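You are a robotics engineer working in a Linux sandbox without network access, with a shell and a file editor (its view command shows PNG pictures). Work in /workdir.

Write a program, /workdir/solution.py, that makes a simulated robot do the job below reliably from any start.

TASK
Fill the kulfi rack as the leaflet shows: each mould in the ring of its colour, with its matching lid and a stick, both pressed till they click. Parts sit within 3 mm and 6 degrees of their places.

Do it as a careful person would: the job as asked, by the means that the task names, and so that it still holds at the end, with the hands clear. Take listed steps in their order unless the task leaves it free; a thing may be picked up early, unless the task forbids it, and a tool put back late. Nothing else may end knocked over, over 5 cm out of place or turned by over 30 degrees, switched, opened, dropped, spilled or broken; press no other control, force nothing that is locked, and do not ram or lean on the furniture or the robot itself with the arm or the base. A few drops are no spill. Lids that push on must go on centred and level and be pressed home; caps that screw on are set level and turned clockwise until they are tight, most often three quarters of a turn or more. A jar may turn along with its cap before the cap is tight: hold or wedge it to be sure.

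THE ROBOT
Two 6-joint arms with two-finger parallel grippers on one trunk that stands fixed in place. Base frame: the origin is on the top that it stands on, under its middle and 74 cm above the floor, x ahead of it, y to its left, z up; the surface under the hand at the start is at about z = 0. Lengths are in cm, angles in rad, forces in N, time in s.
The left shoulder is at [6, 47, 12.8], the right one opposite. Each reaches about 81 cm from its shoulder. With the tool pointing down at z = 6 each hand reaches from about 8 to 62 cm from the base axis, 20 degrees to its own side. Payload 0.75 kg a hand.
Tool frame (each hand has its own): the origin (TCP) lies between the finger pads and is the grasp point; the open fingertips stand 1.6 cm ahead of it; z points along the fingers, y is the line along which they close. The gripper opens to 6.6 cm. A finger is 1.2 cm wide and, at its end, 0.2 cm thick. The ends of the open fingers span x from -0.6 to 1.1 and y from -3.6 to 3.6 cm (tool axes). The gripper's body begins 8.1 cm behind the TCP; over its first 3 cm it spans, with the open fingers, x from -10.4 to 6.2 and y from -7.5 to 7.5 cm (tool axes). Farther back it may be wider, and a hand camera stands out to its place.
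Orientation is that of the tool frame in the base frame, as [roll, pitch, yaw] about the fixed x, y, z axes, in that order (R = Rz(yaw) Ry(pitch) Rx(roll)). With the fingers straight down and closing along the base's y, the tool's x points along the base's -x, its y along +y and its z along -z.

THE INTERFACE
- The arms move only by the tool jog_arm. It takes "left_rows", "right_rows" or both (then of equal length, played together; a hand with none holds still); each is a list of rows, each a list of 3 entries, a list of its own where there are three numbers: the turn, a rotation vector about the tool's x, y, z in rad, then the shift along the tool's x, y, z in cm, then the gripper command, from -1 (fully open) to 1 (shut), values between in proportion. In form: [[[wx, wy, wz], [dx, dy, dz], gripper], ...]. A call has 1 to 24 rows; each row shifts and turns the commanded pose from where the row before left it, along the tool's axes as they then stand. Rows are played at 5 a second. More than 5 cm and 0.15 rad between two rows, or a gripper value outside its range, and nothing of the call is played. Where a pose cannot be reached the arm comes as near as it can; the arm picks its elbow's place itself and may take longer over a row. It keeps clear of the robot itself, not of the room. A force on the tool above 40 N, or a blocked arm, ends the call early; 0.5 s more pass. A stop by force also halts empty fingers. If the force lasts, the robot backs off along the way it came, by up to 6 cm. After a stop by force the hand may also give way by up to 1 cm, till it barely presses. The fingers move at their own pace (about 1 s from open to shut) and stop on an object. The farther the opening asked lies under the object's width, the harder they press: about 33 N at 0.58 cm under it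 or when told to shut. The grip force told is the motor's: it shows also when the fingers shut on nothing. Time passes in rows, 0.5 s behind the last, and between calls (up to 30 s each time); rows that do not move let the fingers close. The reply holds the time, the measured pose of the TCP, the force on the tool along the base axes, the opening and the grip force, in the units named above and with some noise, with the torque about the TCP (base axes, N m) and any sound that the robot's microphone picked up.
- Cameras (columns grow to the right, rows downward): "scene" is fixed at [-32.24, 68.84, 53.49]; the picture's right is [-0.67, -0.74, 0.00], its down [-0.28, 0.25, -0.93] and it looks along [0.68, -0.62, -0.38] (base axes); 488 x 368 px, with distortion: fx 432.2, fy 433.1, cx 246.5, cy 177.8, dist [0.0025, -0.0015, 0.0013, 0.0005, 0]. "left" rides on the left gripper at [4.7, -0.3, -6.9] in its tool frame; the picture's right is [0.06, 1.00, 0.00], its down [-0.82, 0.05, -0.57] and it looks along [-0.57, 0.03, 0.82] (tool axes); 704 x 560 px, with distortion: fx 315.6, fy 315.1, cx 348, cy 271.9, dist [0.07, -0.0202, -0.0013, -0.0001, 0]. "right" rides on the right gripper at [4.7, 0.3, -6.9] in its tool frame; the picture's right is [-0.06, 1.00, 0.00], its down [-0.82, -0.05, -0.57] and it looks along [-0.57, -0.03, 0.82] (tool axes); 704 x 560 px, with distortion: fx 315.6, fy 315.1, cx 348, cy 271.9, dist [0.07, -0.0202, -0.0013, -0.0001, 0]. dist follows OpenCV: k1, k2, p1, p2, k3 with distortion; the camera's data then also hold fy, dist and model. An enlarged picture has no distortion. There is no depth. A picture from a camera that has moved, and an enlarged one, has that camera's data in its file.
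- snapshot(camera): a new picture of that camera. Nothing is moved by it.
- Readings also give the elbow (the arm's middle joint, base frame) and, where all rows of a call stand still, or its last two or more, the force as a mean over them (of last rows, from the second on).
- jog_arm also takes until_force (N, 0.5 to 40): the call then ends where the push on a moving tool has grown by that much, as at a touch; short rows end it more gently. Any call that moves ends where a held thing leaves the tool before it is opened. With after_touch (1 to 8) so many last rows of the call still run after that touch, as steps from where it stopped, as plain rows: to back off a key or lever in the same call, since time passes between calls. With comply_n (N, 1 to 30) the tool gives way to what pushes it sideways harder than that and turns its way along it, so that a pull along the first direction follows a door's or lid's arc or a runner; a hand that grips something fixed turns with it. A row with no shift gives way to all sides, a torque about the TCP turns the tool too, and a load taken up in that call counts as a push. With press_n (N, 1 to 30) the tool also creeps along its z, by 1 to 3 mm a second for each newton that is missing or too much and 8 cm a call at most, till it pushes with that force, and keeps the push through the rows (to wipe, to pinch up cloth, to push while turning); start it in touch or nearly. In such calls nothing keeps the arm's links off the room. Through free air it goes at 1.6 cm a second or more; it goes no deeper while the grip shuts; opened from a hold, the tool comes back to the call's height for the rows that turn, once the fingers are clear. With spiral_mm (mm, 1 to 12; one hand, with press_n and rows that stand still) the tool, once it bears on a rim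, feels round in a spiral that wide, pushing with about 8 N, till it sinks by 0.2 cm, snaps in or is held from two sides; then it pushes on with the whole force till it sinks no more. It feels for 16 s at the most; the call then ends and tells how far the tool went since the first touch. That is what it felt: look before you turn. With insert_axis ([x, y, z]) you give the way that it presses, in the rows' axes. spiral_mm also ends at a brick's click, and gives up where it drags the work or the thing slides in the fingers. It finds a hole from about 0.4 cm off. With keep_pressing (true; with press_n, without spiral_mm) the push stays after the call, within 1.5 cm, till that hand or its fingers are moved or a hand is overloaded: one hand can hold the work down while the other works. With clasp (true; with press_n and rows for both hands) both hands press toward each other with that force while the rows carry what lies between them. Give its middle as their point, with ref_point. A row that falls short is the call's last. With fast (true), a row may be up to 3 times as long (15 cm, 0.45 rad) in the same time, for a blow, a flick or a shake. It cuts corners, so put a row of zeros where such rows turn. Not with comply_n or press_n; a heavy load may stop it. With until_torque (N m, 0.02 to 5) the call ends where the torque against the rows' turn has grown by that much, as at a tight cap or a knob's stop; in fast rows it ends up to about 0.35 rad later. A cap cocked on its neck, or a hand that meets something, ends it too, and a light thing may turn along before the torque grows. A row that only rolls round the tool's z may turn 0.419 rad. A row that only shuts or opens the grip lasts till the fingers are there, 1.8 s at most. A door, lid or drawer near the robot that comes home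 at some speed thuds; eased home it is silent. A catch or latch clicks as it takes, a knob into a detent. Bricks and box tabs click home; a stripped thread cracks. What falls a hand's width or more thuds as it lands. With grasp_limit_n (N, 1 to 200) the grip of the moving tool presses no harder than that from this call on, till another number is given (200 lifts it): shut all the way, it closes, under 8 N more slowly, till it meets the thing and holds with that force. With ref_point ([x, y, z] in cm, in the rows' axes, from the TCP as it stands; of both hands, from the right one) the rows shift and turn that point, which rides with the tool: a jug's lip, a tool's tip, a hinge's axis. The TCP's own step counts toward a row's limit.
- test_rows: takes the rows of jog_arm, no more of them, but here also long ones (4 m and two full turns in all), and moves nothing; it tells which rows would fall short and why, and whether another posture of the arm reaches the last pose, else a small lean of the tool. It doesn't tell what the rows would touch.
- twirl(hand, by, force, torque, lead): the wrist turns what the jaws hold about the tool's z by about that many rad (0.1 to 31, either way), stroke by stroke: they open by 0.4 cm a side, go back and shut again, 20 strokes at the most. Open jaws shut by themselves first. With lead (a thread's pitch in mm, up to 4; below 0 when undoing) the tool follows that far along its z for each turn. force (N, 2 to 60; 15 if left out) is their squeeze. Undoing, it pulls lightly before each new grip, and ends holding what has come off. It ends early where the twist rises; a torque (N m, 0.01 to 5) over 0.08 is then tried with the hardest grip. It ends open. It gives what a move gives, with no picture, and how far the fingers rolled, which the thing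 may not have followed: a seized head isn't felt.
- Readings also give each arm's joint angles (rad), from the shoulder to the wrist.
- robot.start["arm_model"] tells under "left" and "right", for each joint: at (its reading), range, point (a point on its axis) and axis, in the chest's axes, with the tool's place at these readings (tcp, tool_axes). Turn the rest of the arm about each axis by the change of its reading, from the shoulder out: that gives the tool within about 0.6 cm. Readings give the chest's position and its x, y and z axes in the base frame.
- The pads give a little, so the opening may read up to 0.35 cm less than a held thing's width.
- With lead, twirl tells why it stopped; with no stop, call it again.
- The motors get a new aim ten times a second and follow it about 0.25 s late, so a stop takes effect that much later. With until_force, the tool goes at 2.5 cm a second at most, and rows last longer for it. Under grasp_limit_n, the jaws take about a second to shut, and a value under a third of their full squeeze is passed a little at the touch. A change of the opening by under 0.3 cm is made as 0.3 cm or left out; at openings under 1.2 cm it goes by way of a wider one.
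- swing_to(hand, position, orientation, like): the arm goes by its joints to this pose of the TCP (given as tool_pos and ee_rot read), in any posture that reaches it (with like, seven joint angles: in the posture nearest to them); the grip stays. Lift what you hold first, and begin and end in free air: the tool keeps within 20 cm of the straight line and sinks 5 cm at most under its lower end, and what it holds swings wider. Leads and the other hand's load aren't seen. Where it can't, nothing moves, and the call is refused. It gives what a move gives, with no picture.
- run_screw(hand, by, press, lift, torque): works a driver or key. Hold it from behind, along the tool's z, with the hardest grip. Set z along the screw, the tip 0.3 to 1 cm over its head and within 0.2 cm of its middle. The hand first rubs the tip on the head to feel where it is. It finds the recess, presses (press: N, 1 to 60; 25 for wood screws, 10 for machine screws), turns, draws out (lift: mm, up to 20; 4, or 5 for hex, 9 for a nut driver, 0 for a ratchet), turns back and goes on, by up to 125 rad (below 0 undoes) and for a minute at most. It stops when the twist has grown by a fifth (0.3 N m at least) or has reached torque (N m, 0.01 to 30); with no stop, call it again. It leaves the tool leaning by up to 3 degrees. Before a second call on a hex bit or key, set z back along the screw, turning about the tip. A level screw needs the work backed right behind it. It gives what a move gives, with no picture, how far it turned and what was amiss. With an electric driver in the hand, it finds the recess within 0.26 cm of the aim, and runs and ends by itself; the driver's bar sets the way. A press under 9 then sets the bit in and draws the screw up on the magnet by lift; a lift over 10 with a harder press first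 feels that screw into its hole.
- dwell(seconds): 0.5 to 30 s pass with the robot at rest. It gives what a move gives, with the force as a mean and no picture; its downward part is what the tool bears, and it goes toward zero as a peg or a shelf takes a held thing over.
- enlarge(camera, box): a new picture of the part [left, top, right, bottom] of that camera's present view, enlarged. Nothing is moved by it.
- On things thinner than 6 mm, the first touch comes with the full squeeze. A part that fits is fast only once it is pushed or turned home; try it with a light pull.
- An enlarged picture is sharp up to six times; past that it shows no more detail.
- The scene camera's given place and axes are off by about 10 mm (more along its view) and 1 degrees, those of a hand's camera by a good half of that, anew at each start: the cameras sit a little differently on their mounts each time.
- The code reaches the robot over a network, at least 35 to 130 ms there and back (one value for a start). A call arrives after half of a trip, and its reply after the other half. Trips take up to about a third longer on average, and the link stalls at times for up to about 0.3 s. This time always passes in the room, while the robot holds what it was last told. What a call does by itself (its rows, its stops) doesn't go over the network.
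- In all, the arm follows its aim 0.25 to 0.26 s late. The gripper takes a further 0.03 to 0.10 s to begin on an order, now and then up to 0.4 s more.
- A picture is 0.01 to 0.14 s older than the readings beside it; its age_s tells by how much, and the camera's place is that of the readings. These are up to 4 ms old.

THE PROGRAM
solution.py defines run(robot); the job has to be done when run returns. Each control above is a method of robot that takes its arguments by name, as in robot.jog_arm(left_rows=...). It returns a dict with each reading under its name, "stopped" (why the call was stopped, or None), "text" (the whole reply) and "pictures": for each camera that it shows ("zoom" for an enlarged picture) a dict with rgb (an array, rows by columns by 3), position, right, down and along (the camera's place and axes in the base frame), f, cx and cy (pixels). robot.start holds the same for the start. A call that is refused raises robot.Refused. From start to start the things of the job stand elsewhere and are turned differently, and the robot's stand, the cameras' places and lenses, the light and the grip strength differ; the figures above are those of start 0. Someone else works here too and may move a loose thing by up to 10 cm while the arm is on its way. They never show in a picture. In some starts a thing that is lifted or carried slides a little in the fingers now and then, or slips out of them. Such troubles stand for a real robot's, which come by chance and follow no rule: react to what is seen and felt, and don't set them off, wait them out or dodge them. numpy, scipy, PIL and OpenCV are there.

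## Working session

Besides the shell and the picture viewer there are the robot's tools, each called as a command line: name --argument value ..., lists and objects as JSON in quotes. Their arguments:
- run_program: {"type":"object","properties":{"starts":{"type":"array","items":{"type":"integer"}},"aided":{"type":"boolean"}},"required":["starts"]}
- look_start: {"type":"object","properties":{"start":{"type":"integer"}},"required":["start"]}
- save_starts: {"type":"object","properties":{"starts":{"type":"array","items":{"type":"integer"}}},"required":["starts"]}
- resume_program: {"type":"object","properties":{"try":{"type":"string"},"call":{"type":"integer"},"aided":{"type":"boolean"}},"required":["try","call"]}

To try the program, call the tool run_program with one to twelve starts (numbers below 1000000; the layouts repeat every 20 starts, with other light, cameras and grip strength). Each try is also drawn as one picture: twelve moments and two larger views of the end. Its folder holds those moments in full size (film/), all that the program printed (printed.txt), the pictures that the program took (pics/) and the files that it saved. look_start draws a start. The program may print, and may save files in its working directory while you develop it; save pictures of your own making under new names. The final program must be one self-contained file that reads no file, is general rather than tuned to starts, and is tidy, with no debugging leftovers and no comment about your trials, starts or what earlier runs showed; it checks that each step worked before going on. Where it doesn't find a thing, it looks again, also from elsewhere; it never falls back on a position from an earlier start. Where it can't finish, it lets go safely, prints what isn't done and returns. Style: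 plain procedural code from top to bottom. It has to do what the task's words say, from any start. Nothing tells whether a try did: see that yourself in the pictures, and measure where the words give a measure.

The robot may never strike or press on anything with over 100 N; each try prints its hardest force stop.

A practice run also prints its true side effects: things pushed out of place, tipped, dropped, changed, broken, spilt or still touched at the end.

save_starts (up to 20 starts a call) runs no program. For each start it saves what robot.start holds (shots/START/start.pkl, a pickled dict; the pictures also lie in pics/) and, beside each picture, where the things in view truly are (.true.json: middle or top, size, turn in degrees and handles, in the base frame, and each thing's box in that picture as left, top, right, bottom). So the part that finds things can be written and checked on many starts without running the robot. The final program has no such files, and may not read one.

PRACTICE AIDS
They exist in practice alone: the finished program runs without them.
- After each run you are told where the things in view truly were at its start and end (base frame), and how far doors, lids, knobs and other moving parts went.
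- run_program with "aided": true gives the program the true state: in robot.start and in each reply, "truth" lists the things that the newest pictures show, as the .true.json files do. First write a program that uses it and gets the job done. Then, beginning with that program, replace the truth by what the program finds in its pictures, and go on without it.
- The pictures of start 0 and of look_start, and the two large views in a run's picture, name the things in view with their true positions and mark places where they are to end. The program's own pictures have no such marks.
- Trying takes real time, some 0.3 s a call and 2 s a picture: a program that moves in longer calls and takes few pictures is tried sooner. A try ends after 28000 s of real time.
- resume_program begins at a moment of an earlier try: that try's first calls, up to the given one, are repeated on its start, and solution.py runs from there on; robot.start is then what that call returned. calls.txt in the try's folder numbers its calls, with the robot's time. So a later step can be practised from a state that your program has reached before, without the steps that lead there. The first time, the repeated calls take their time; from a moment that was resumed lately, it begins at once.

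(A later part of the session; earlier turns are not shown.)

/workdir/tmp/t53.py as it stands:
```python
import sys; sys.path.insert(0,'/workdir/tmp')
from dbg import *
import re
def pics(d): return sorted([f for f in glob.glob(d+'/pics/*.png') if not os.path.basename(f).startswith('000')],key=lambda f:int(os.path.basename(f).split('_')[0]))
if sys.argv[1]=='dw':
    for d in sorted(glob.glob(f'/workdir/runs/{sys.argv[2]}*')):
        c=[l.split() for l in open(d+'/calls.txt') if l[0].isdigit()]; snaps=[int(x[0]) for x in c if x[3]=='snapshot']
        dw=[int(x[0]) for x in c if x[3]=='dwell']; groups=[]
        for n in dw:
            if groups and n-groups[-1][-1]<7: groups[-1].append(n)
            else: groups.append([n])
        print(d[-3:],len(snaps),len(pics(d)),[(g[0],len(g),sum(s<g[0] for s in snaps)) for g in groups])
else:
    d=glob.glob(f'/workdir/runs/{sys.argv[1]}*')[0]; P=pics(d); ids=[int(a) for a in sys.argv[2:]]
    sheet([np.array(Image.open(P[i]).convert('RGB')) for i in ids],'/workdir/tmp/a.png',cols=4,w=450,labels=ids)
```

View /workdir/tmp/b.png

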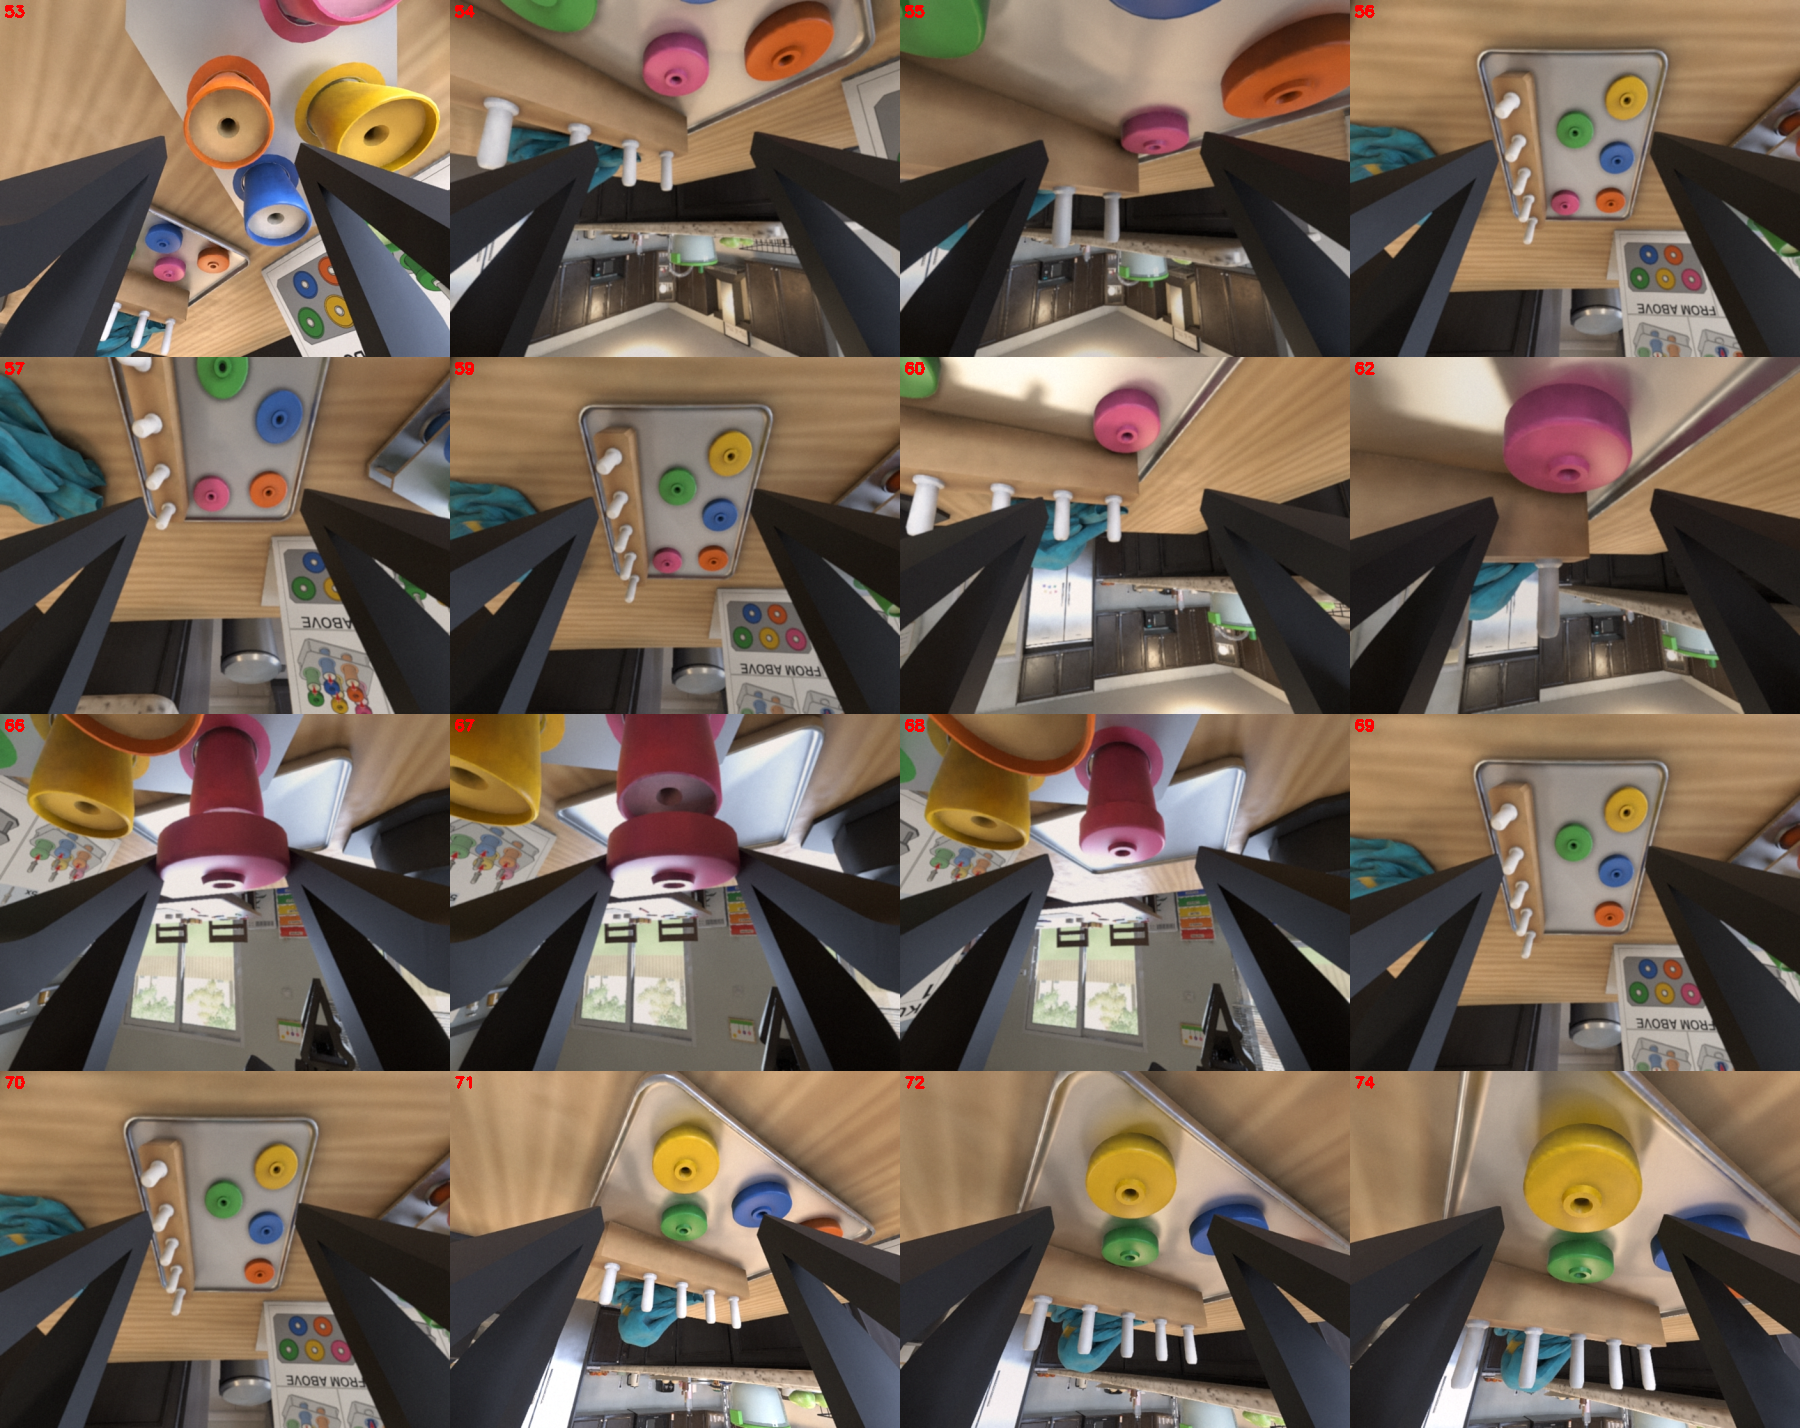

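View /workdir/tmp/a.png

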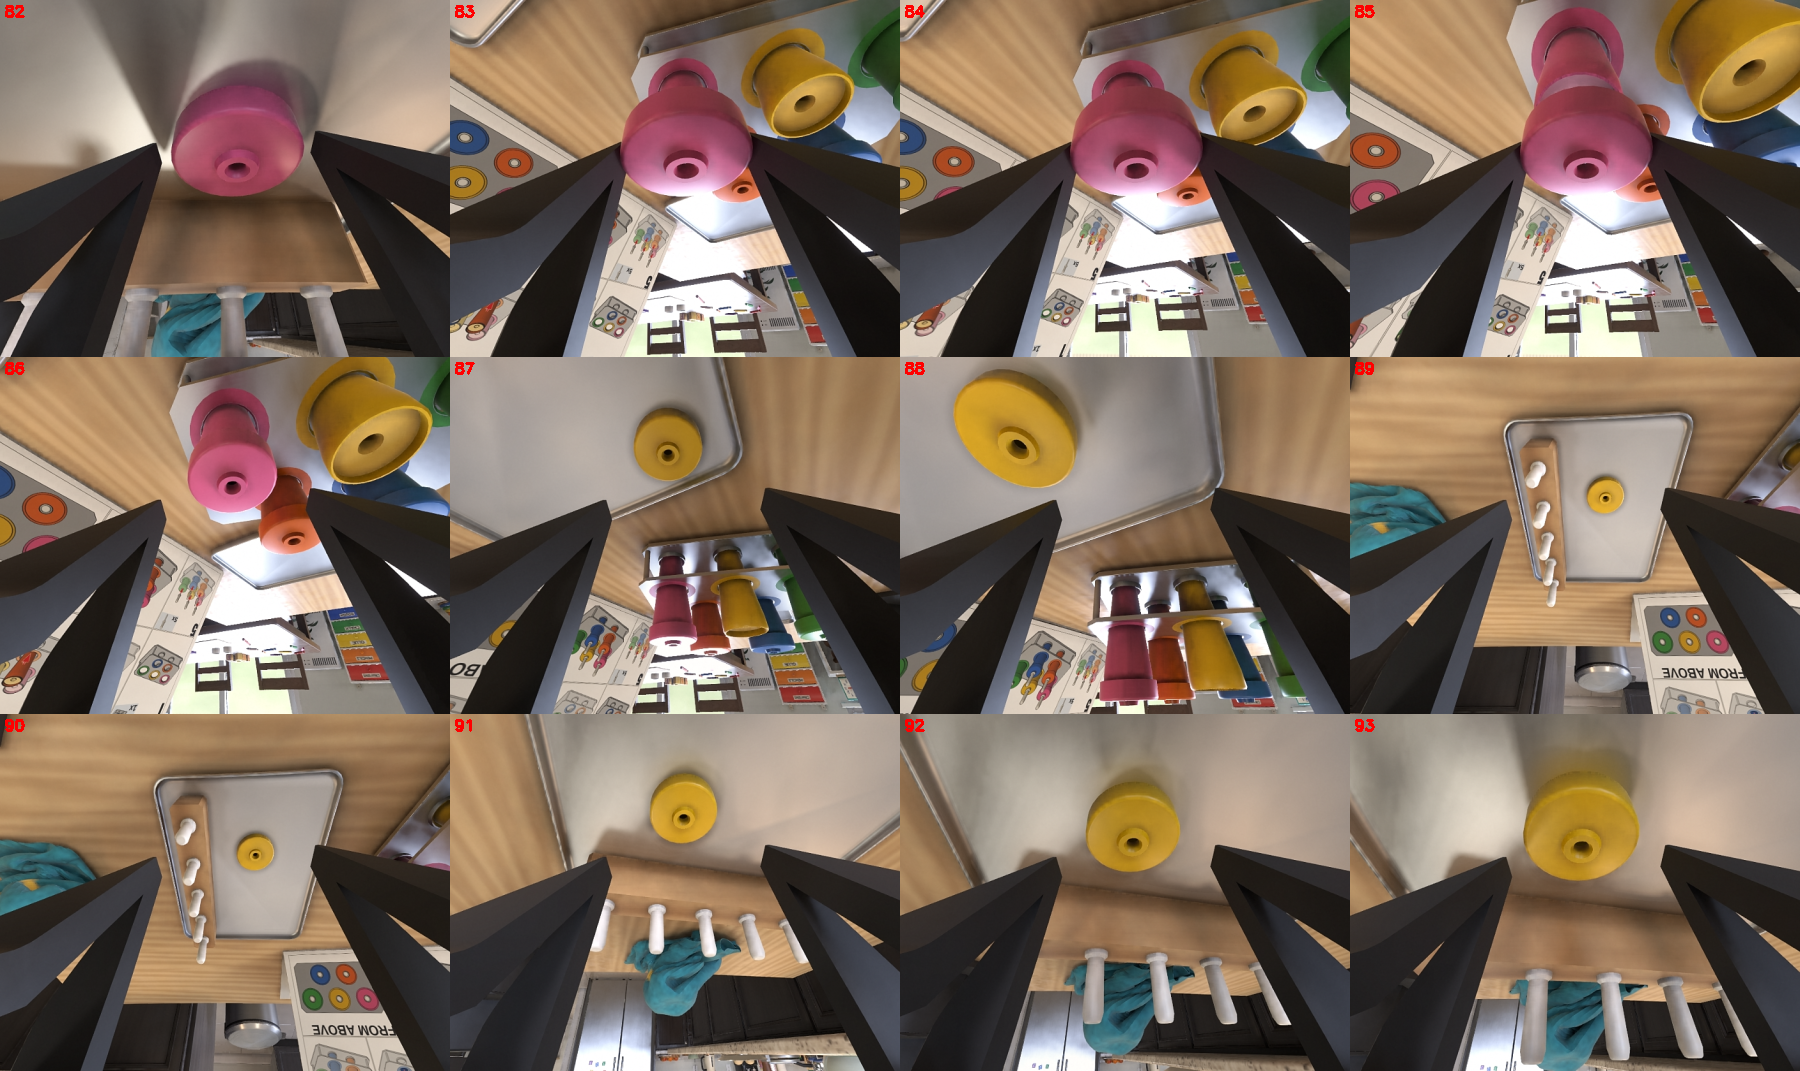

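run_program --starts '[510,511,512,513,514,515,516,517,518,519]'

```text
start 510: the program ran to its end; ended at 878 s after 808 calls; force stops 0; side effects: none; picture: runs/045_start510/film.png
truly, at the start (base frame, cm): kulfi rack middle [29.0, 10.8, 2.8], turned 39.0 degrees; pink kulfi mould middle [24.5, 31.0, 5.3], turned -90.0 degrees; yellow kulfi mould middle [37.5, 41.5, 5.3], turned -90.0 degrees; green kulfi mould middle [41.5, 31.0, 5.3], turned -90.0 degrees; orange kulfi mould middle [33.0, 31.0, 5.3], turned -90.0 degrees; blue kulfi mould middle [28.5, 41.5, 5.3], turned -90.0 degrees; pink mould lid middle [37.6, -15.6, 1.2], turned -85.0 degrees; kulfi stick middle [24.1, -23.7, 4.9], turned -85.0 degrees; yellow mould lid middle [23.7, -10.4, 1.2], turned -85.0 degrees; kulfi stick middle [28.9, -23.3, 4.9], turned -85.0 degrees; green mould lid middle [28.6, -16.4, 1.2], turned -85.0 degrees; kulfi stick middle [33.7, -22.8, 4.9], turned -85.0 degrees; orange mould lid middle [41.3, -8.8, 1.2], turned -85.0 degrees; kulfi stick middle [38.5, -22.4, 4.9], turned -85.0 degrees; blue mould lid middle [32.5, -9.6, 1.2], turned -85.0 degrees; kulfi stick middle [43.3, -22.0, 4.9], turned -85.0 degrees
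truly, at the end (base frame, cm): kulfi rack middle [29.0, 10.8, 2.8], turned 39.0 degrees; pink kulfi mould middle [21.0, 8.6, 5.8], turned -118.0 degrees; yellow kulfi mould middle [26.9, 13.4, 5.8], turned -139.0 degrees; orange kulfi mould middle [28.0, 5.8, 5.8], turned -122.0 degrees; blue kulfi mould middle [34.0, 10.6, 5.8], turned -130.0 degrees; pink mould lid middle [21.0, 8.6, 10.5], turned 62.0 degrees; kulfi stick middle [32.9, 18.2, 11.2], turned -59.0 degrees; yellow mould lid middle [26.9, 13.4, 10.5], turned -72.0 degrees; green mould lid middle [32.9, 18.2, 10.5], turned -52.0 degrees; kulfi stick middle [26.9, 13.4, 11.2], turned -65.0 degrees; orange mould lid middle [28.0, 5.8, 10.5], turned 43.0 degrees; kulfi stick middle [21.0, 8.6, 11.2], turned -51.0 degrees; blue mould lid middle [34.0, 10.6, 10.5], turned -51.0 degrees; kulfi stick middle [28.0, 5.8, 11.2], turned -46.0 degrees; teal t-shirt middle [36.1, -45.2, 3.2], its own corners (two of the hem, then the upper outer ends) [[36.5, -53.1, 0.1], [35.7, -45.9, 0.1], [45.9, -40.3, 0.1], [28.4, -50.7, 0.1]], the middle of its top edge [38.3, -36.8, 0.5], 20% lying open; steel mould tray middle [33.0, 36.5, 0.7], turned -90.0 degrees
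The rack is filled, and all lids and sticks have clicked.

start 511: the program ran to its end; ended at 793 s after 719 calls; force stops 0; side effects: none; picture: runs/045_start511/film.png
truly, at the start (base frame, cm): kulfi rack middle [29.4, 9.5, 2.8], turned 140.0 degrees; pink kulfi mould middle [24.5, 31.0, 5.3], turned -90.0 degrees; yellow kulfi mould middle [37.5, 41.5, 5.3], turned -90.0 degrees; green kulfi mould middle [41.5, 31.0, 5.3], turned -90.0 degrees; orange kulfi mould middle [33.0, 31.0, 5.3], turned -90.0 degrees; blue kulfi mould middle [28.5, 41.5, 5.3], turned -90.0 degrees; pink mould lid middle [39.3, -16.4, 1.2], turned -86.0 degrees; kulfi stick middle [25.6, -24.2, 4.9], turned -86.0 degrees; yellow mould lid middle [25.6, -10.9, 1.2], turned -86.0 degrees; kulfi stick middle [30.4, -23.9, 4.9], turned -86.0 degrees; green mould lid middle [30.3, -17.0, 1.2], turned -86.0 degrees; kulfi stick middle [35.2, -23.6, 4.9], turned -86.0 degrees; orange mould lid middle [43.1, -9.8, 1.2], turned -86.0 degrees; kulfi stick middle [40.0, -23.3, 4.9], turned -86.0 degrees; blue mould lid middle [34.4, -10.3, 1.2], turned -86.0 degrees; kulfi stick middle [44.8, -23.0, 4.9], turned -86.0 degrees
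truly, at the end (base frame, cm): kulfi rack middle [29.4, 9.5, 2.8], turned 140.0 degrees; pink kulfi mould middle [33.1, 2.1, 5.8], turned -106.0 degrees; yellow kulfi mould middle [27.3, 7.1, 5.8], turned -137.0 degrees; green kulfi mould middle [21.4, 11.9, 5.8], turned -132.0 degrees; orange kulfi mould middle [34.4, 9.7, 5.8], turned -112.0 degrees; blue kulfi mould middle [28.6, 14.5, 5.8], turned -131.0 degrees; pink mould lid middle [33.1, 2.1, 10.5], turned 46.0 degrees; kulfi stick middle [28.6, 14.5, 11.2], turned -71.0 degrees; yellow mould lid middle [27.3, 7.1, 10.5], turned -78.0 degrees; kulfi stick middle [34.4, 9.7, 11.2], turned -72.0 degrees; green mould lid middle [21.4, 11.9, 10.5], turned 60.0 degrees; kulfi stick middle [21.4, 11.9, 11.2], turned -45.0 degrees; orange mould lid middle [34.4, 9.7, 10.5], turned -46.0 degrees; kulfi stick middle [27.3, 7.1, 11.2], turned -50.0 degrees; blue mould lid middle [28.6, 14.5, 10.5], turned -105.0 degrees; kulfi stick middle [33.1, 2.1, 11.2], turned -54.0 degrees
The rack is filled, and all lids and sticks have clicked.

start 512: the program ran to its end; ended at 957 s after 946 calls; force stops 0; side effects: none; picture: runs/045_start512/film.png
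truly, at the start (base frame, cm): kulfi rack middle [37.4, 10.8, 2.8], turned -42.0 degrees; pink kulfi mould middle [24.5, 31.0, 5.3], turned -90.0 degrees; yellow kulfi mould middle [37.5, 41.5, 5.3], turned -90.0 degrees; green kulfi mould middle [41.5, 31.0, 5.3], turned -90.0 degrees; orange kulfi mould middle [33.0, 31.0, 5.3], turned -90.0 degrees; blue kulfi mould middle [28.5, 41.5, 5.3], turned -90.0 degrees; pink mould lid middle [38.4, -16.2, 1.2], turned -90.0 degrees; kulfi stick middle [24.3, -23.1, 4.9], turned -90.0 degrees; yellow mould lid middle [25.1, -9.8, 1.2], turned -90.0 degrees; kulfi stick middle [29.1, -23.1, 4.9], turned -90.0 degrees; green mould lid middle [29.4, -16.2, 1.2], turned -90.0 degrees; kulfi stick middle [33.9, -23.1, 4.9], turned -90.0 degrees; orange mould lid middle [42.7, -9.9, 1.2], turned -90.0 degrees; kulfi stick middle [38.7, -23.1, 4.9], turned -90.0 degrees; blue mould lid middle [33.9, -9.8, 1.2], turned -90.0 degrees; kulfi stick middle [43.5, -23.2, 4.9], turned -90.0 degrees
truly, at the end (base frame, cm): kulfi rack middle [37.4, 10.8, 2.8], turned -42.0 degrees; pink kulfi mould middle [34.0, 18.4, 5.8], turned -97.0 degrees; yellow kulfi mould middle [39.6, 13.2, 5.8], turned -127.0 degrees; green kulfi mould middle [45.3, 8.1, 5.8], turned -113.0 degrees; orange kulfi mould middle [32.3, 10.9, 5.8], turned -118.0 degrees; blue kulfi mould middle [38.1, 5.7, 5.8], turned -130.0 degrees; pink mould lid middle [34.0, 18.4, 10.5], turned -82.0 degrees; kulfi stick middle [34.0, 18.4, 11.2], turned -114.0 degrees; yellow mould lid middle [39.6, 13.2, 10.5], turned -60.0 degrees; kulfi stick middle [39.6, 13.2, 11.2], turned -61.0 degrees; green mould lid middle [45.3, 8.1, 10.5], turned -46.0 degrees; kulfi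 stick middle [45.3, 8.1, 11.2], turned -58.0 degrees; orange mould lid middle [32.3, 10.9, 10.5], turned -51.0 degrees; kulfi stick middle [32.3, 10.9, 11.2], turned -68.0 degrees; blue mould lid middle [38.1, 5.7, 10.5], turned -45.0 degrees; kulfi stick middle [38.1, 5.7, 11.2], turned -74.0 degrees
The rack is filled, and all lids and sticks have clicked.

start 513: the program ran to its end; ended at 752 s after 719 calls; force stops 0; side effects: none; picture: runs/045_start513/film.png
truly, at the start (base frame, cm): kulfi rack middle [28.5, 9.1, 2.8], turned -30.0 degrees; pink kulfi mould middle [23.5, 32.1, 5.3], turned -99.0 degrees; yellow kulfi mould middle [38.0, 40.4, 5.3], turned -99.0 degrees; green kulfi mould middle [40.3, 29.4, 5.3], turned -99.0 degrees; orange kulfi mould middle [31.9, 30.7, 5.3], turned -99.0 degrees; blue kulfi mould middle [29.1, 41.8, 5.3], turned -99.0 degrees; pink mould lid middle [38.3, -15.5, 1.2], turned -87.0 degrees; kulfi stick middle [24.6, -23.2, 4.9], turned -87.0 degrees; yellow mould lid middle [24.6, -9.9, 1.2], turned -87.0 degrees; kulfi stick middle [29.4, -22.9, 4.9], turned -87.0 degrees; green mould lid middle [29.3, -16.0, 1.2], turned -87.0 degrees; kulfi stick middle [34.2, -22.7, 4.9], turned -87.0 degrees; orange mould lid middle [42.2, -8.9, 1.2], turned -87.0 degrees; kulfi stick middle [39.0, -22.4, 4.9], turned -87.0 degrees; blue mould lid middle [33.4, -9.4, 1.2], turned -87.0 degrees; kulfi stick middle [43.8, -22.1, 4.9], turned -87.0 degrees
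truly, at the end (base frame, cm): kulfi rack middle [28.5, 9.1, 2.8], turned -30.0 degrees; pink kulfi mould middle [23.6, 15.9, 5.8], turned -119.0 degrees; yellow kulfi mould middle [30.1, 12.0, 5.8], turned -139.0 degrees; green kulfi mould middle [36.7, 8.3, 5.8], turned -123.0 degrees; orange kulfi mould middle [23.6, 8.2, 5.8], turned -130.0 degrees; blue kulfi mould middle [30.1, 4.3, 5.8], turned -145.0 degrees; pink mould lid middle [23.6, 15.9, 10.5], turned 34.0 degrees; kulfi stick middle [23.6, 15.9, 11.2], turned -85.0 degrees; yellow mould lid middle [30.1, 12.0, 10.5], turned -80.0 degrees; kulfi stick middle [30.1, 12.0, 11.2], turned -74.0 degrees; green mould lid middle [36.7, 8.3, 10.5], turned 62.0 degrees; kulfi stick middle [36.7, 8.3, 11.2], turned -71.0 degrees; orange mould lid middle [23.6, 8.2, 10.5], turned -51.0 degrees; kulfi stick middle [23.6, 8.2, 11.2], turned -50.0 degrees; blue mould lid middle [30.1, 4.3, 10.5], turned -86.0 degrees; kulfi stick middle [30.1, 4.3, 11.2], turned -55.0 degrees
The rack is filled, and all lids and sticks have clicked.

start 514: the program ran to its end; ended at 795 s after 794 calls; force stops 0; side effects: none; picture: runs/045_start514/film.png
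truly, at the start (base frame, cm): kulfi rack middle [33.8, 8.0, 2.8], turned 58.0 degrees; pink kulfi mould middle [24.5, 31.0, 5.3], turned -90.0 degrees; yellow kulfi mould middle [37.5, 41.5, 5.3], turned -90.0 degrees; green kulfi mould middle [41.5, 31.0, 5.3], turned -90.0 degrees; orange kulfi mould middle [33.0, 31.0, 5.3], turned -90.0 degrees; blue kulfi mould middle [28.5, 41.5, 5.3], turned -90.0 degrees; pink mould lid middle [37.3, -19.0, 1.2], turned -92.0 degrees; kulfi stick middle [23.0, -25.4, 4.9], turned -92.0 degrees; yellow mould lid middle [24.2, -12.2, 1.2], turned -92.0 degrees; kulfi stick middle [27.8, -25.6, 4.9], turned -92.0 degrees; green mould lid middle [28.3, -18.7, 1.2], turned -92.0 degrees; kulfi stick middle [32.6, -25.7, 4.9], turned -92.0 degrees; orange mould lid middle [41.7, -12.7, 1.2], turned -92.0 degrees; kulfi stick middle [37.4, -25.9, 4.9], turned -92.0 degrees; blue mould lid middle [32.9, -12.4, 1.2], turned -92.0 degrees; kulfi stick middle [42.1, -26.0, 4.9], turned -92.0 degrees
truly, at the end (base frame, cm): kulfi rack middle [33.8, 8.0, 2.8], turned 58.0 degrees; pink kulfi mould middle [26.8, 3.4, 5.8], turned -113.0 degrees; yellow kulfi mould middle [31.0, 9.8, 5.8], turned -135.0 degrees; green kulfi mould middle [35.0, 16.3, 5.8], turned -113.0 degrees; orange kulfi mould middle [34.5, 3.0, 5.8], turned -116.0 degrees; blue kulfi mould middle [38.6, 9.5, 5.8], turned -125.0 degrees; pink mould lid middle [26.8, 3.4, 10.5], turned 61.0 degrees; kulfi stick middle [35.0, 16.3, 11.2], turned -61.0 degrees; yellow mould lid middle [31.0, 9.8, 10.5], turned -55.0 degrees; kulfi stick middle [38.6, 9.5, 11.2], turned -108.0 degrees; green mould lid middle [35.0, 16.3, 10.5], turned -25.0 degrees; kulfi stick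 middle [31.0, 9.8, 11.2], turned -68.0 degrees; orange mould lid middle [34.5, 3.0, 10.5], turned -67.0 degrees; kulfi stick middle [34.5, 3.0, 11.2], turned -72.0 degrees; blue mould lid middle [38.6, 9.5, 10.5], turned -75.0 degrees; kulfi stick middle [26.8, 3.4, 11.2], turned -57.0 degrees
The rack is filled, and all lids and sticks have clicked.

start 515: the program ran to its end; ended at 1074 s after 1014 calls; force stops 0; side effects: none; picture: runs/045_start515/film.png
truly, at the start (base frame, cm): kulfi rack middle [33.2, 8.1, 2.8], turned 150.0 degrees; pink kulfi mould middle [25.5, 30.9, 5.3], turned -96.0 degrees; yellow kulfi mould middle [39.5, 40.0, 5.3], turned -96.0 degrees; green kulfi mould middle [42.4, 29.2, 5.3], turned -96.0 degrees; orange kulfi mould middle [34.0, 30.0, 5.3], turned -96.0 degrees; blue kulfi mould middle [30.5, 40.9, 5.3], turned -96.0 degrees; pink mould lid middle [37.5, -18.1, 1.2], turned -90.0 degrees; kulfi stick middle [23.4, -25.0, 4.9], turned -90.0 degrees; yellow mould lid middle [24.2, -11.7, 1.2], turned -90.0 degrees; kulfi stick middle [28.2, -25.0, 4.9], turned -90.0 degrees; green mould lid middle [28.5, -18.1, 1.2], turned -90.0 degrees; kulfi stick middle [33.0, -25.0, 4.9], turned -90.0 degrees; orange mould lid middle [41.8, -11.7, 1.2], turned -90.0 degrees; kulfi stick middle [37.8, -25.0, 4.9], turned -90.0 degrees; blue mould lid middle [33.0, -11.7, 1.2], turned -90.0 degrees; kulfi stick middle [42.6, -25.0, 4.9], turned -90.0 degrees
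truly, at the end (base frame, cm): kulfi rack middle [33.2, 8.1, 2.8], turned 150.0 degrees; pink kulfi mould middle [38.1, 1.4, 5.8], turned -111.0 degrees; yellow kulfi mould middle [31.4, 5.3, 5.8], turned -144.0 degrees; green kulfi mould middle [24.9, 8.9, 5.8], turned -134.0 degrees; orange kulfi mould middle [38.1, 9.1, 5.8], turned -116.0 degrees; blue kulfi mould middle [31.5, 12.9, 5.8], turned -136.0 degrees; pink mould lid middle [38.1, 1.4, 10.5], turned 45.0 degrees; kulfi stick middle [31.5, 12.9, 11.2], turned -64.0 degrees; yellow mould lid middle [31.4, 5.3, 10.5], turned -88.0 degrees; kulfi stick middle [38.1, 9.1, 11.2], turned -76.0 degrees; green mould lid middle [24.9, 8.9, 10.5], turned 57.0 degrees; kulfi stick middle [24.9, 8.9, 11.2], turned -62.0 degrees; orange mould lid middle [38.1, 9.1, 10.5], turned -50.0 degrees; kulfi stick middle [38.1, 1.4, 11.2], turned -67.0 degrees; blue mould lid middle [31.5, 12.9, 10.5], turned -117.0 degrees; kulfi stick middle [31.4, 5.3, 11.2], turned -54.0 degrees
The rack is filled, and all lids and sticks have clicked.

start 516: the program ran to its end; ended at 741 s after 731 calls; force stops 0; side effects: none; picture: runs/045_start516/film.png
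truly, at the start (base frame, cm): kulfi rack middle [30.5, 9.8, 2.8], turned 115.0 degrees; pink kulfi mould middle [24.5, 31.0, 5.3], turned -90.0 degrees; yellow kulfi mould middle [37.5, 41.5, 5.3], turned -90.0 degrees; green kulfi mould middle [41.5, 31.0, 5.3], turned -90.0 degrees; orange kulfi mould middle [33.0, 31.0, 5.3], turned -90.0 degrees; blue kulfi mould middle [28.5, 41.5, 5.3], turned -90.0 degrees; pink mould lid middle [37.0, -17.7, 1.2], turned -90.0 degrees; kulfi stick middle [22.9, -24.6, 4.9], turned -90.0 degrees; yellow mould lid middle [23.6, -11.3, 1.2], turned -90.0 degrees; kulfi stick middle [27.7, -24.6, 4.9], turned -90.0 degrees; green mould lid middle [28.0, -17.7, 1.2], turned -90.0 degrees; kulfi stick middle [32.5, -24.6, 4.9], turned -90.0 degrees; orange mould lid middle [41.2, -11.2, 1.2], turned -90.0 degrees; kulfi stick middle [37.3, -24.6, 4.9], turned -90.0 degrees; blue mould lid middle [32.4, -11.3, 1.2], turned -90.0 degrees; kulfi stick middle [42.1, -24.5, 4.9], turned -90.0 degrees
truly, at the end (base frame, cm): kulfi rack middle [30.5, 9.7, 2.8], turned 115.0 degrees; pink kulfi mould middle [30.6, 1.4, 5.8], turned -110.0 degrees; yellow kulfi mould middle [27.5, 8.4, 5.8], turned -139.0 degrees; green kulfi mould middle [24.4, 15.3, 5.8], turned -125.0 degrees; orange kulfi mould middle [35.1, 7.6, 5.8], turned -112.0 degrees; blue kulfi mould middle [31.9, 14.5, 5.8], turned -126.0 degrees; pink mould lid middle [30.6, 1.4, 10.5], turned 59.0 degrees; kulfi stick middle [31.9, 14.5, 11.2], turned -102.0 degrees; yellow mould lid middle [27.5, 8.4, 10.5], turned -101.0 degrees; kulfi stick middle [24.4, 15.3, 11.2], turned -82.0 degrees; green mould lid middle [24.4, 15.3, 10.5], turned 53.0 degrees; kulfi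 stick middle [35.1, 7.6, 11.2], turned -69.0 degrees; orange mould lid middle [35.1, 7.6, 10.5], turned -50.0 degrees; kulfi stick middle [27.5, 8.4, 11.2], turned -61.0 degrees; blue mould lid middle [31.9, 14.5, 10.5], turned -36.0 degrees; kulfi stick middle [30.6, 1.4, 11.2], turned -57.0 degrees
The rack is filled, and all lids and sticks have clicked.

start 517: the program ran to its end; ended at 789 s after 734 calls; force stops 0; side effects: none; picture: runs/045_start517/film.png
truly, at the start (base frame, cm): kulfi rack middle [26.8, 10.9, 2.8], turned 177.0 degrees; pink kulfi mould middle [24.6, 37.0, 5.3], turned -100.0 degrees; yellow kulfi mould middle [39.2, 45.1, 5.3], turned -100.0 degrees; green kulfi mould middle [41.4, 34.1, 5.3], turned -100.0 degrees; orange kulfi mould middle [33.0, 35.5, 5.3], turned -100.0 degrees; blue kulfi mould middle [30.4, 46.6, 5.3], turned -100.0 degrees; pink mould lid middle [37.4, -12.8, 1.2], turned -95.0 degrees; kulfi stick middle [22.7, -18.3, 4.9], turned -95.0 degrees; yellow mould lid middle [24.8, -5.1, 1.2], turned -95.0 degrees; kulfi stick middle [27.5, -18.7, 4.9], turned -95.0 degrees; green mould lid middle [28.5, -11.9, 1.2], turned -95.0 degrees; kulfi stick middle [32.3, -19.2, 4.9], turned -95.0 degrees; orange mould lid middle [42.3, -6.8, 1.2], turned -95.0 degrees; kulfi stick middle [37.1, -19.7, 4.9], turned -95.0 degrees; blue mould lid middle [33.6, -6.0, 1.2], turned -95.0 degrees; kulfi stick middle [41.9, -20.1, 4.9], turned -95.0 degrees
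truly, at the end (base frame, cm): kulfi rack middle [26.8, 10.9, 2.8], turned 177.0 degrees; pink kulfi mould middle [34.2, 7.2, 5.8], turned -125.0 degrees; yellow kulfi mould middle [26.6, 7.7, 5.8], turned -159.0 degrees; green kulfi mould middle [19.0, 7.9, 5.8], turned -151.0 degrees; orange kulfi mould middle [30.7, 14.0, 5.8], turned -129.0 degrees; blue kulfi mould middle [23.0, 14.4, 5.8], turned -162.0 degrees; pink mould lid middle [34.2, 7.2, 10.5], turned 59.0 degrees; kulfi stick middle [30.7, 14.0, 11.2], turned -69.0 degrees; yellow mould lid middle [26.6, 7.7, 10.5], turned -88.0 degrees; kulfi stick middle [23.0, 14.4, 11.2], turned -86.0 degrees; green mould lid middle [19.0, 7.9, 10.5], turned 62.0 degrees; kulfi stick middle [34.2, 7.2, 11.2], turned -74.0 degrees; orange mould lid middle [30.7, 14.0, 10.5], turned -111.0 degrees; kulfi stick middle [26.6, 7.7, 11.2], turned -64.0 degrees; blue mould lid middle [23.0, 14.4, 10.5], turned -64.0 degrees; kulfi stick middle [19.0, 7.9, 11.2], turned -58.0 degrees
The rack is filled, and all lids and sticks have clicked.

start 518: the program ran to its end; ended at 743 s after 713 calls; force stops 0; side effects: none; picture: runs/045_start518/film.png
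truly, at the start (base frame, cm): kulfi rack middle [25.5, 11.0, 2.8], turned -170.0 degrees; yellow kulfi mould middle [36.9, 40.6, 5.3], turned -94.0 degrees; green kulfi mould middle [40.1, 29.9, 5.3], turned -94.0 degrees; orange kulfi mould middle [31.6, 30.5, 5.3], turned -94.0 degrees; blue kulfi mould middle [27.9, 41.3, 5.3], turned -94.0 degrees; pink mould lid middle [38.4, -17.7, 1.2], turned -95.0 degrees; kulfi stick middle [23.7, -23.4, 4.9], turned -95.0 degrees; yellow mould lid middle [25.6, -10.2, 1.2], turned -95.0 degrees; kulfi stick middle [28.5, -23.8, 4.9], turned -95.0 degrees; green mould lid middle [29.4, -16.9, 1.2], turned -95.0 degrees; kulfi stick middle [33.3, -24.2, 4.9], turned -95.0 degrees; orange mould lid middle [43.2, -11.7, 1.2], turned -95.0 degrees; kulfi stick middle [38.1, -24.6, 4.9], turned -95.0 degrees; blue mould lid middle [34.4, -10.9, 1.2], turned -95.0 degrees; kulfi stick middle [42.9, -25.0, 4.9], turned -95.0 degrees; steel lid tray middle [33.8, -17.7, 2.5], turned -95.0 degrees
truly, at the end (base frame, cm): kulfi rack middle [25.5, 11.0, 2.8], turned -170.0 degrees; pink kulfi mould middle [33.6, 9.1, 5.8], turned -103.0 degrees; yellow kulfi mould middle [26.1, 7.8, 5.8], turned -144.0 degrees; green kulfi mould middle [18.5, 6.5, 5.8], turned -140.0 degrees; orange kulfi mould middle [28.6, 15.0, 5.8], turned -114.0 degrees; blue kulfi mould middle [21.1, 13.7, 5.8], turned -143.0 degrees; pink mould lid middle [33.6, 9.1, 10.5], turned 58.0 degrees; kulfi stick middle [28.6, 15.0, 11.2], turned -89.0 degrees; yellow mould lid middle [26.1, 7.8, 10.5], turned -106.0 degrees; kulfi stick middle [33.6, 9.1, 11.2], turned -64.0 degrees; green mould lid middle [18.5, 6.5, 10.5], turned 69.0 degrees; kulfi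 stick middle [21.1, 13.7, 11.2], turned -59.0 degrees; orange mould lid middle [28.6, 15.0, 10.5], turned -45.0 degrees; kulfi stick middle [26.1, 7.8, 11.2], turned -63.0 degrees; blue mould lid middle [21.1, 13.7, 10.5], turned -40.0 degrees; kulfi stick middle [18.5, 6.5, 11.2], turned -47.0 degrees
The rack is filled, and all lids and sticks have clicked.

start 519: the program ran to its end; ended at 744 s after 757 calls; force stops 0; side effects: none; picture: runs/045_start519/film.png
truly, at the start (base frame, cm): kulfi rack middle [21.6, 9.8, 2.8], turned 14.0 degrees; pink kulfi mould middle [19.7, 30.7, 5.3], turned -102.0 degrees; yellow kulfi mould middle [34.6, 38.3, 5.3], turned -102.0 degrees; green kulfi mould middle [36.4, 27.2, 5.3], turned -102.0 degrees; orange kulfi mould middle [28.1, 29.0, 5.3], turned -102.0 degrees; blue kulfi mould middle [25.8, 40.1, 5.3], turned -102.0 degrees; pink mould lid middle [33.7, -18.9, 1.2], turned -91.0 degrees; kulfi stick middle [19.5, -25.6, 4.9], turned -91.0 degrees; yellow mould lid middle [20.6, -12.3, 1.2], turned -91.0 degrees; kulfi stick middle [24.3, -25.7, 4.9], turned -91.0 degrees; green mould lid middle [24.7, -18.8, 1.2], turned -91.0 degrees; kulfi stick middle [29.1, -25.7, 4.9], turned -91.0 degrees; orange mould lid middle [38.2, -12.6, 1.2], turned -91.0 degrees; kulfi stick middle [33.9, -25.8, 4.9], turned -91.0 degrees; blue mould lid middle [29.4, -12.5, 1.2], turned -91.0 degrees; kulfi stick middle [38.7, -25.9, 4.9], turned -91.0 degrees
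truly, at the end (base frame, cm): kulfi rack middle [21.6, 9.8, 2.8], turned 14.0 degrees; pink kulfi mould middle [13.5, 11.1, 5.8], turned -127.0 degrees; yellow kulfi mould middle [20.7, 13.0, 5.8], turned -148.0 degrees; green kulfi mould middle [28.1, 14.9, 5.8], turned -121.0 degrees; orange kulfi mould middle [18.7, 5.7, 5.8], turned -132.0 degrees; blue kulfi mould middle [26.0, 7.6, 5.8], turned -143.0 degrees; pink mould lid middle [13.5, 11.1, 10.5], turned 85.0 degrees; yellow mould lid middle [20.7, 13.0, 10.5], turned -105.0 degrees; kulfi stick middle [20.7, 13.0, 11.2], turned -62.0 degrees; green mould lid middle [28.1, 14.9, 10.5], turned 21.0 degrees; kulfi stick middle [13.5, 11.1, 11.2], turned -43.0 degrees; orange mould lid middle [18.7, 5.7, 10.5], turned 157.0 degrees; blue mould lid middle [26.0, 7.6, 10.5], turned -81.0 degrees; kulfi stick middle [18.7, 5.7, 11.2], turned -53.0 degrees; teal t-shirt middle [31.1, -45.2, 3.2], its own corners (two of the hem, then the upper outer ends) [[31.5, -53.1, 0.1], [30.7, -45.9, 0.1], [40.9, -40.3, 0.1], [23.4, -50.7, 0.1]], the middle of its top edge [33.3, -36.8, 0.5], 20% lying open; steel mould tray middle [29.2, 34.3, 0.7], turned -102.0 degrees
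The rack is filled, and all lids and sticks have clicked.
```

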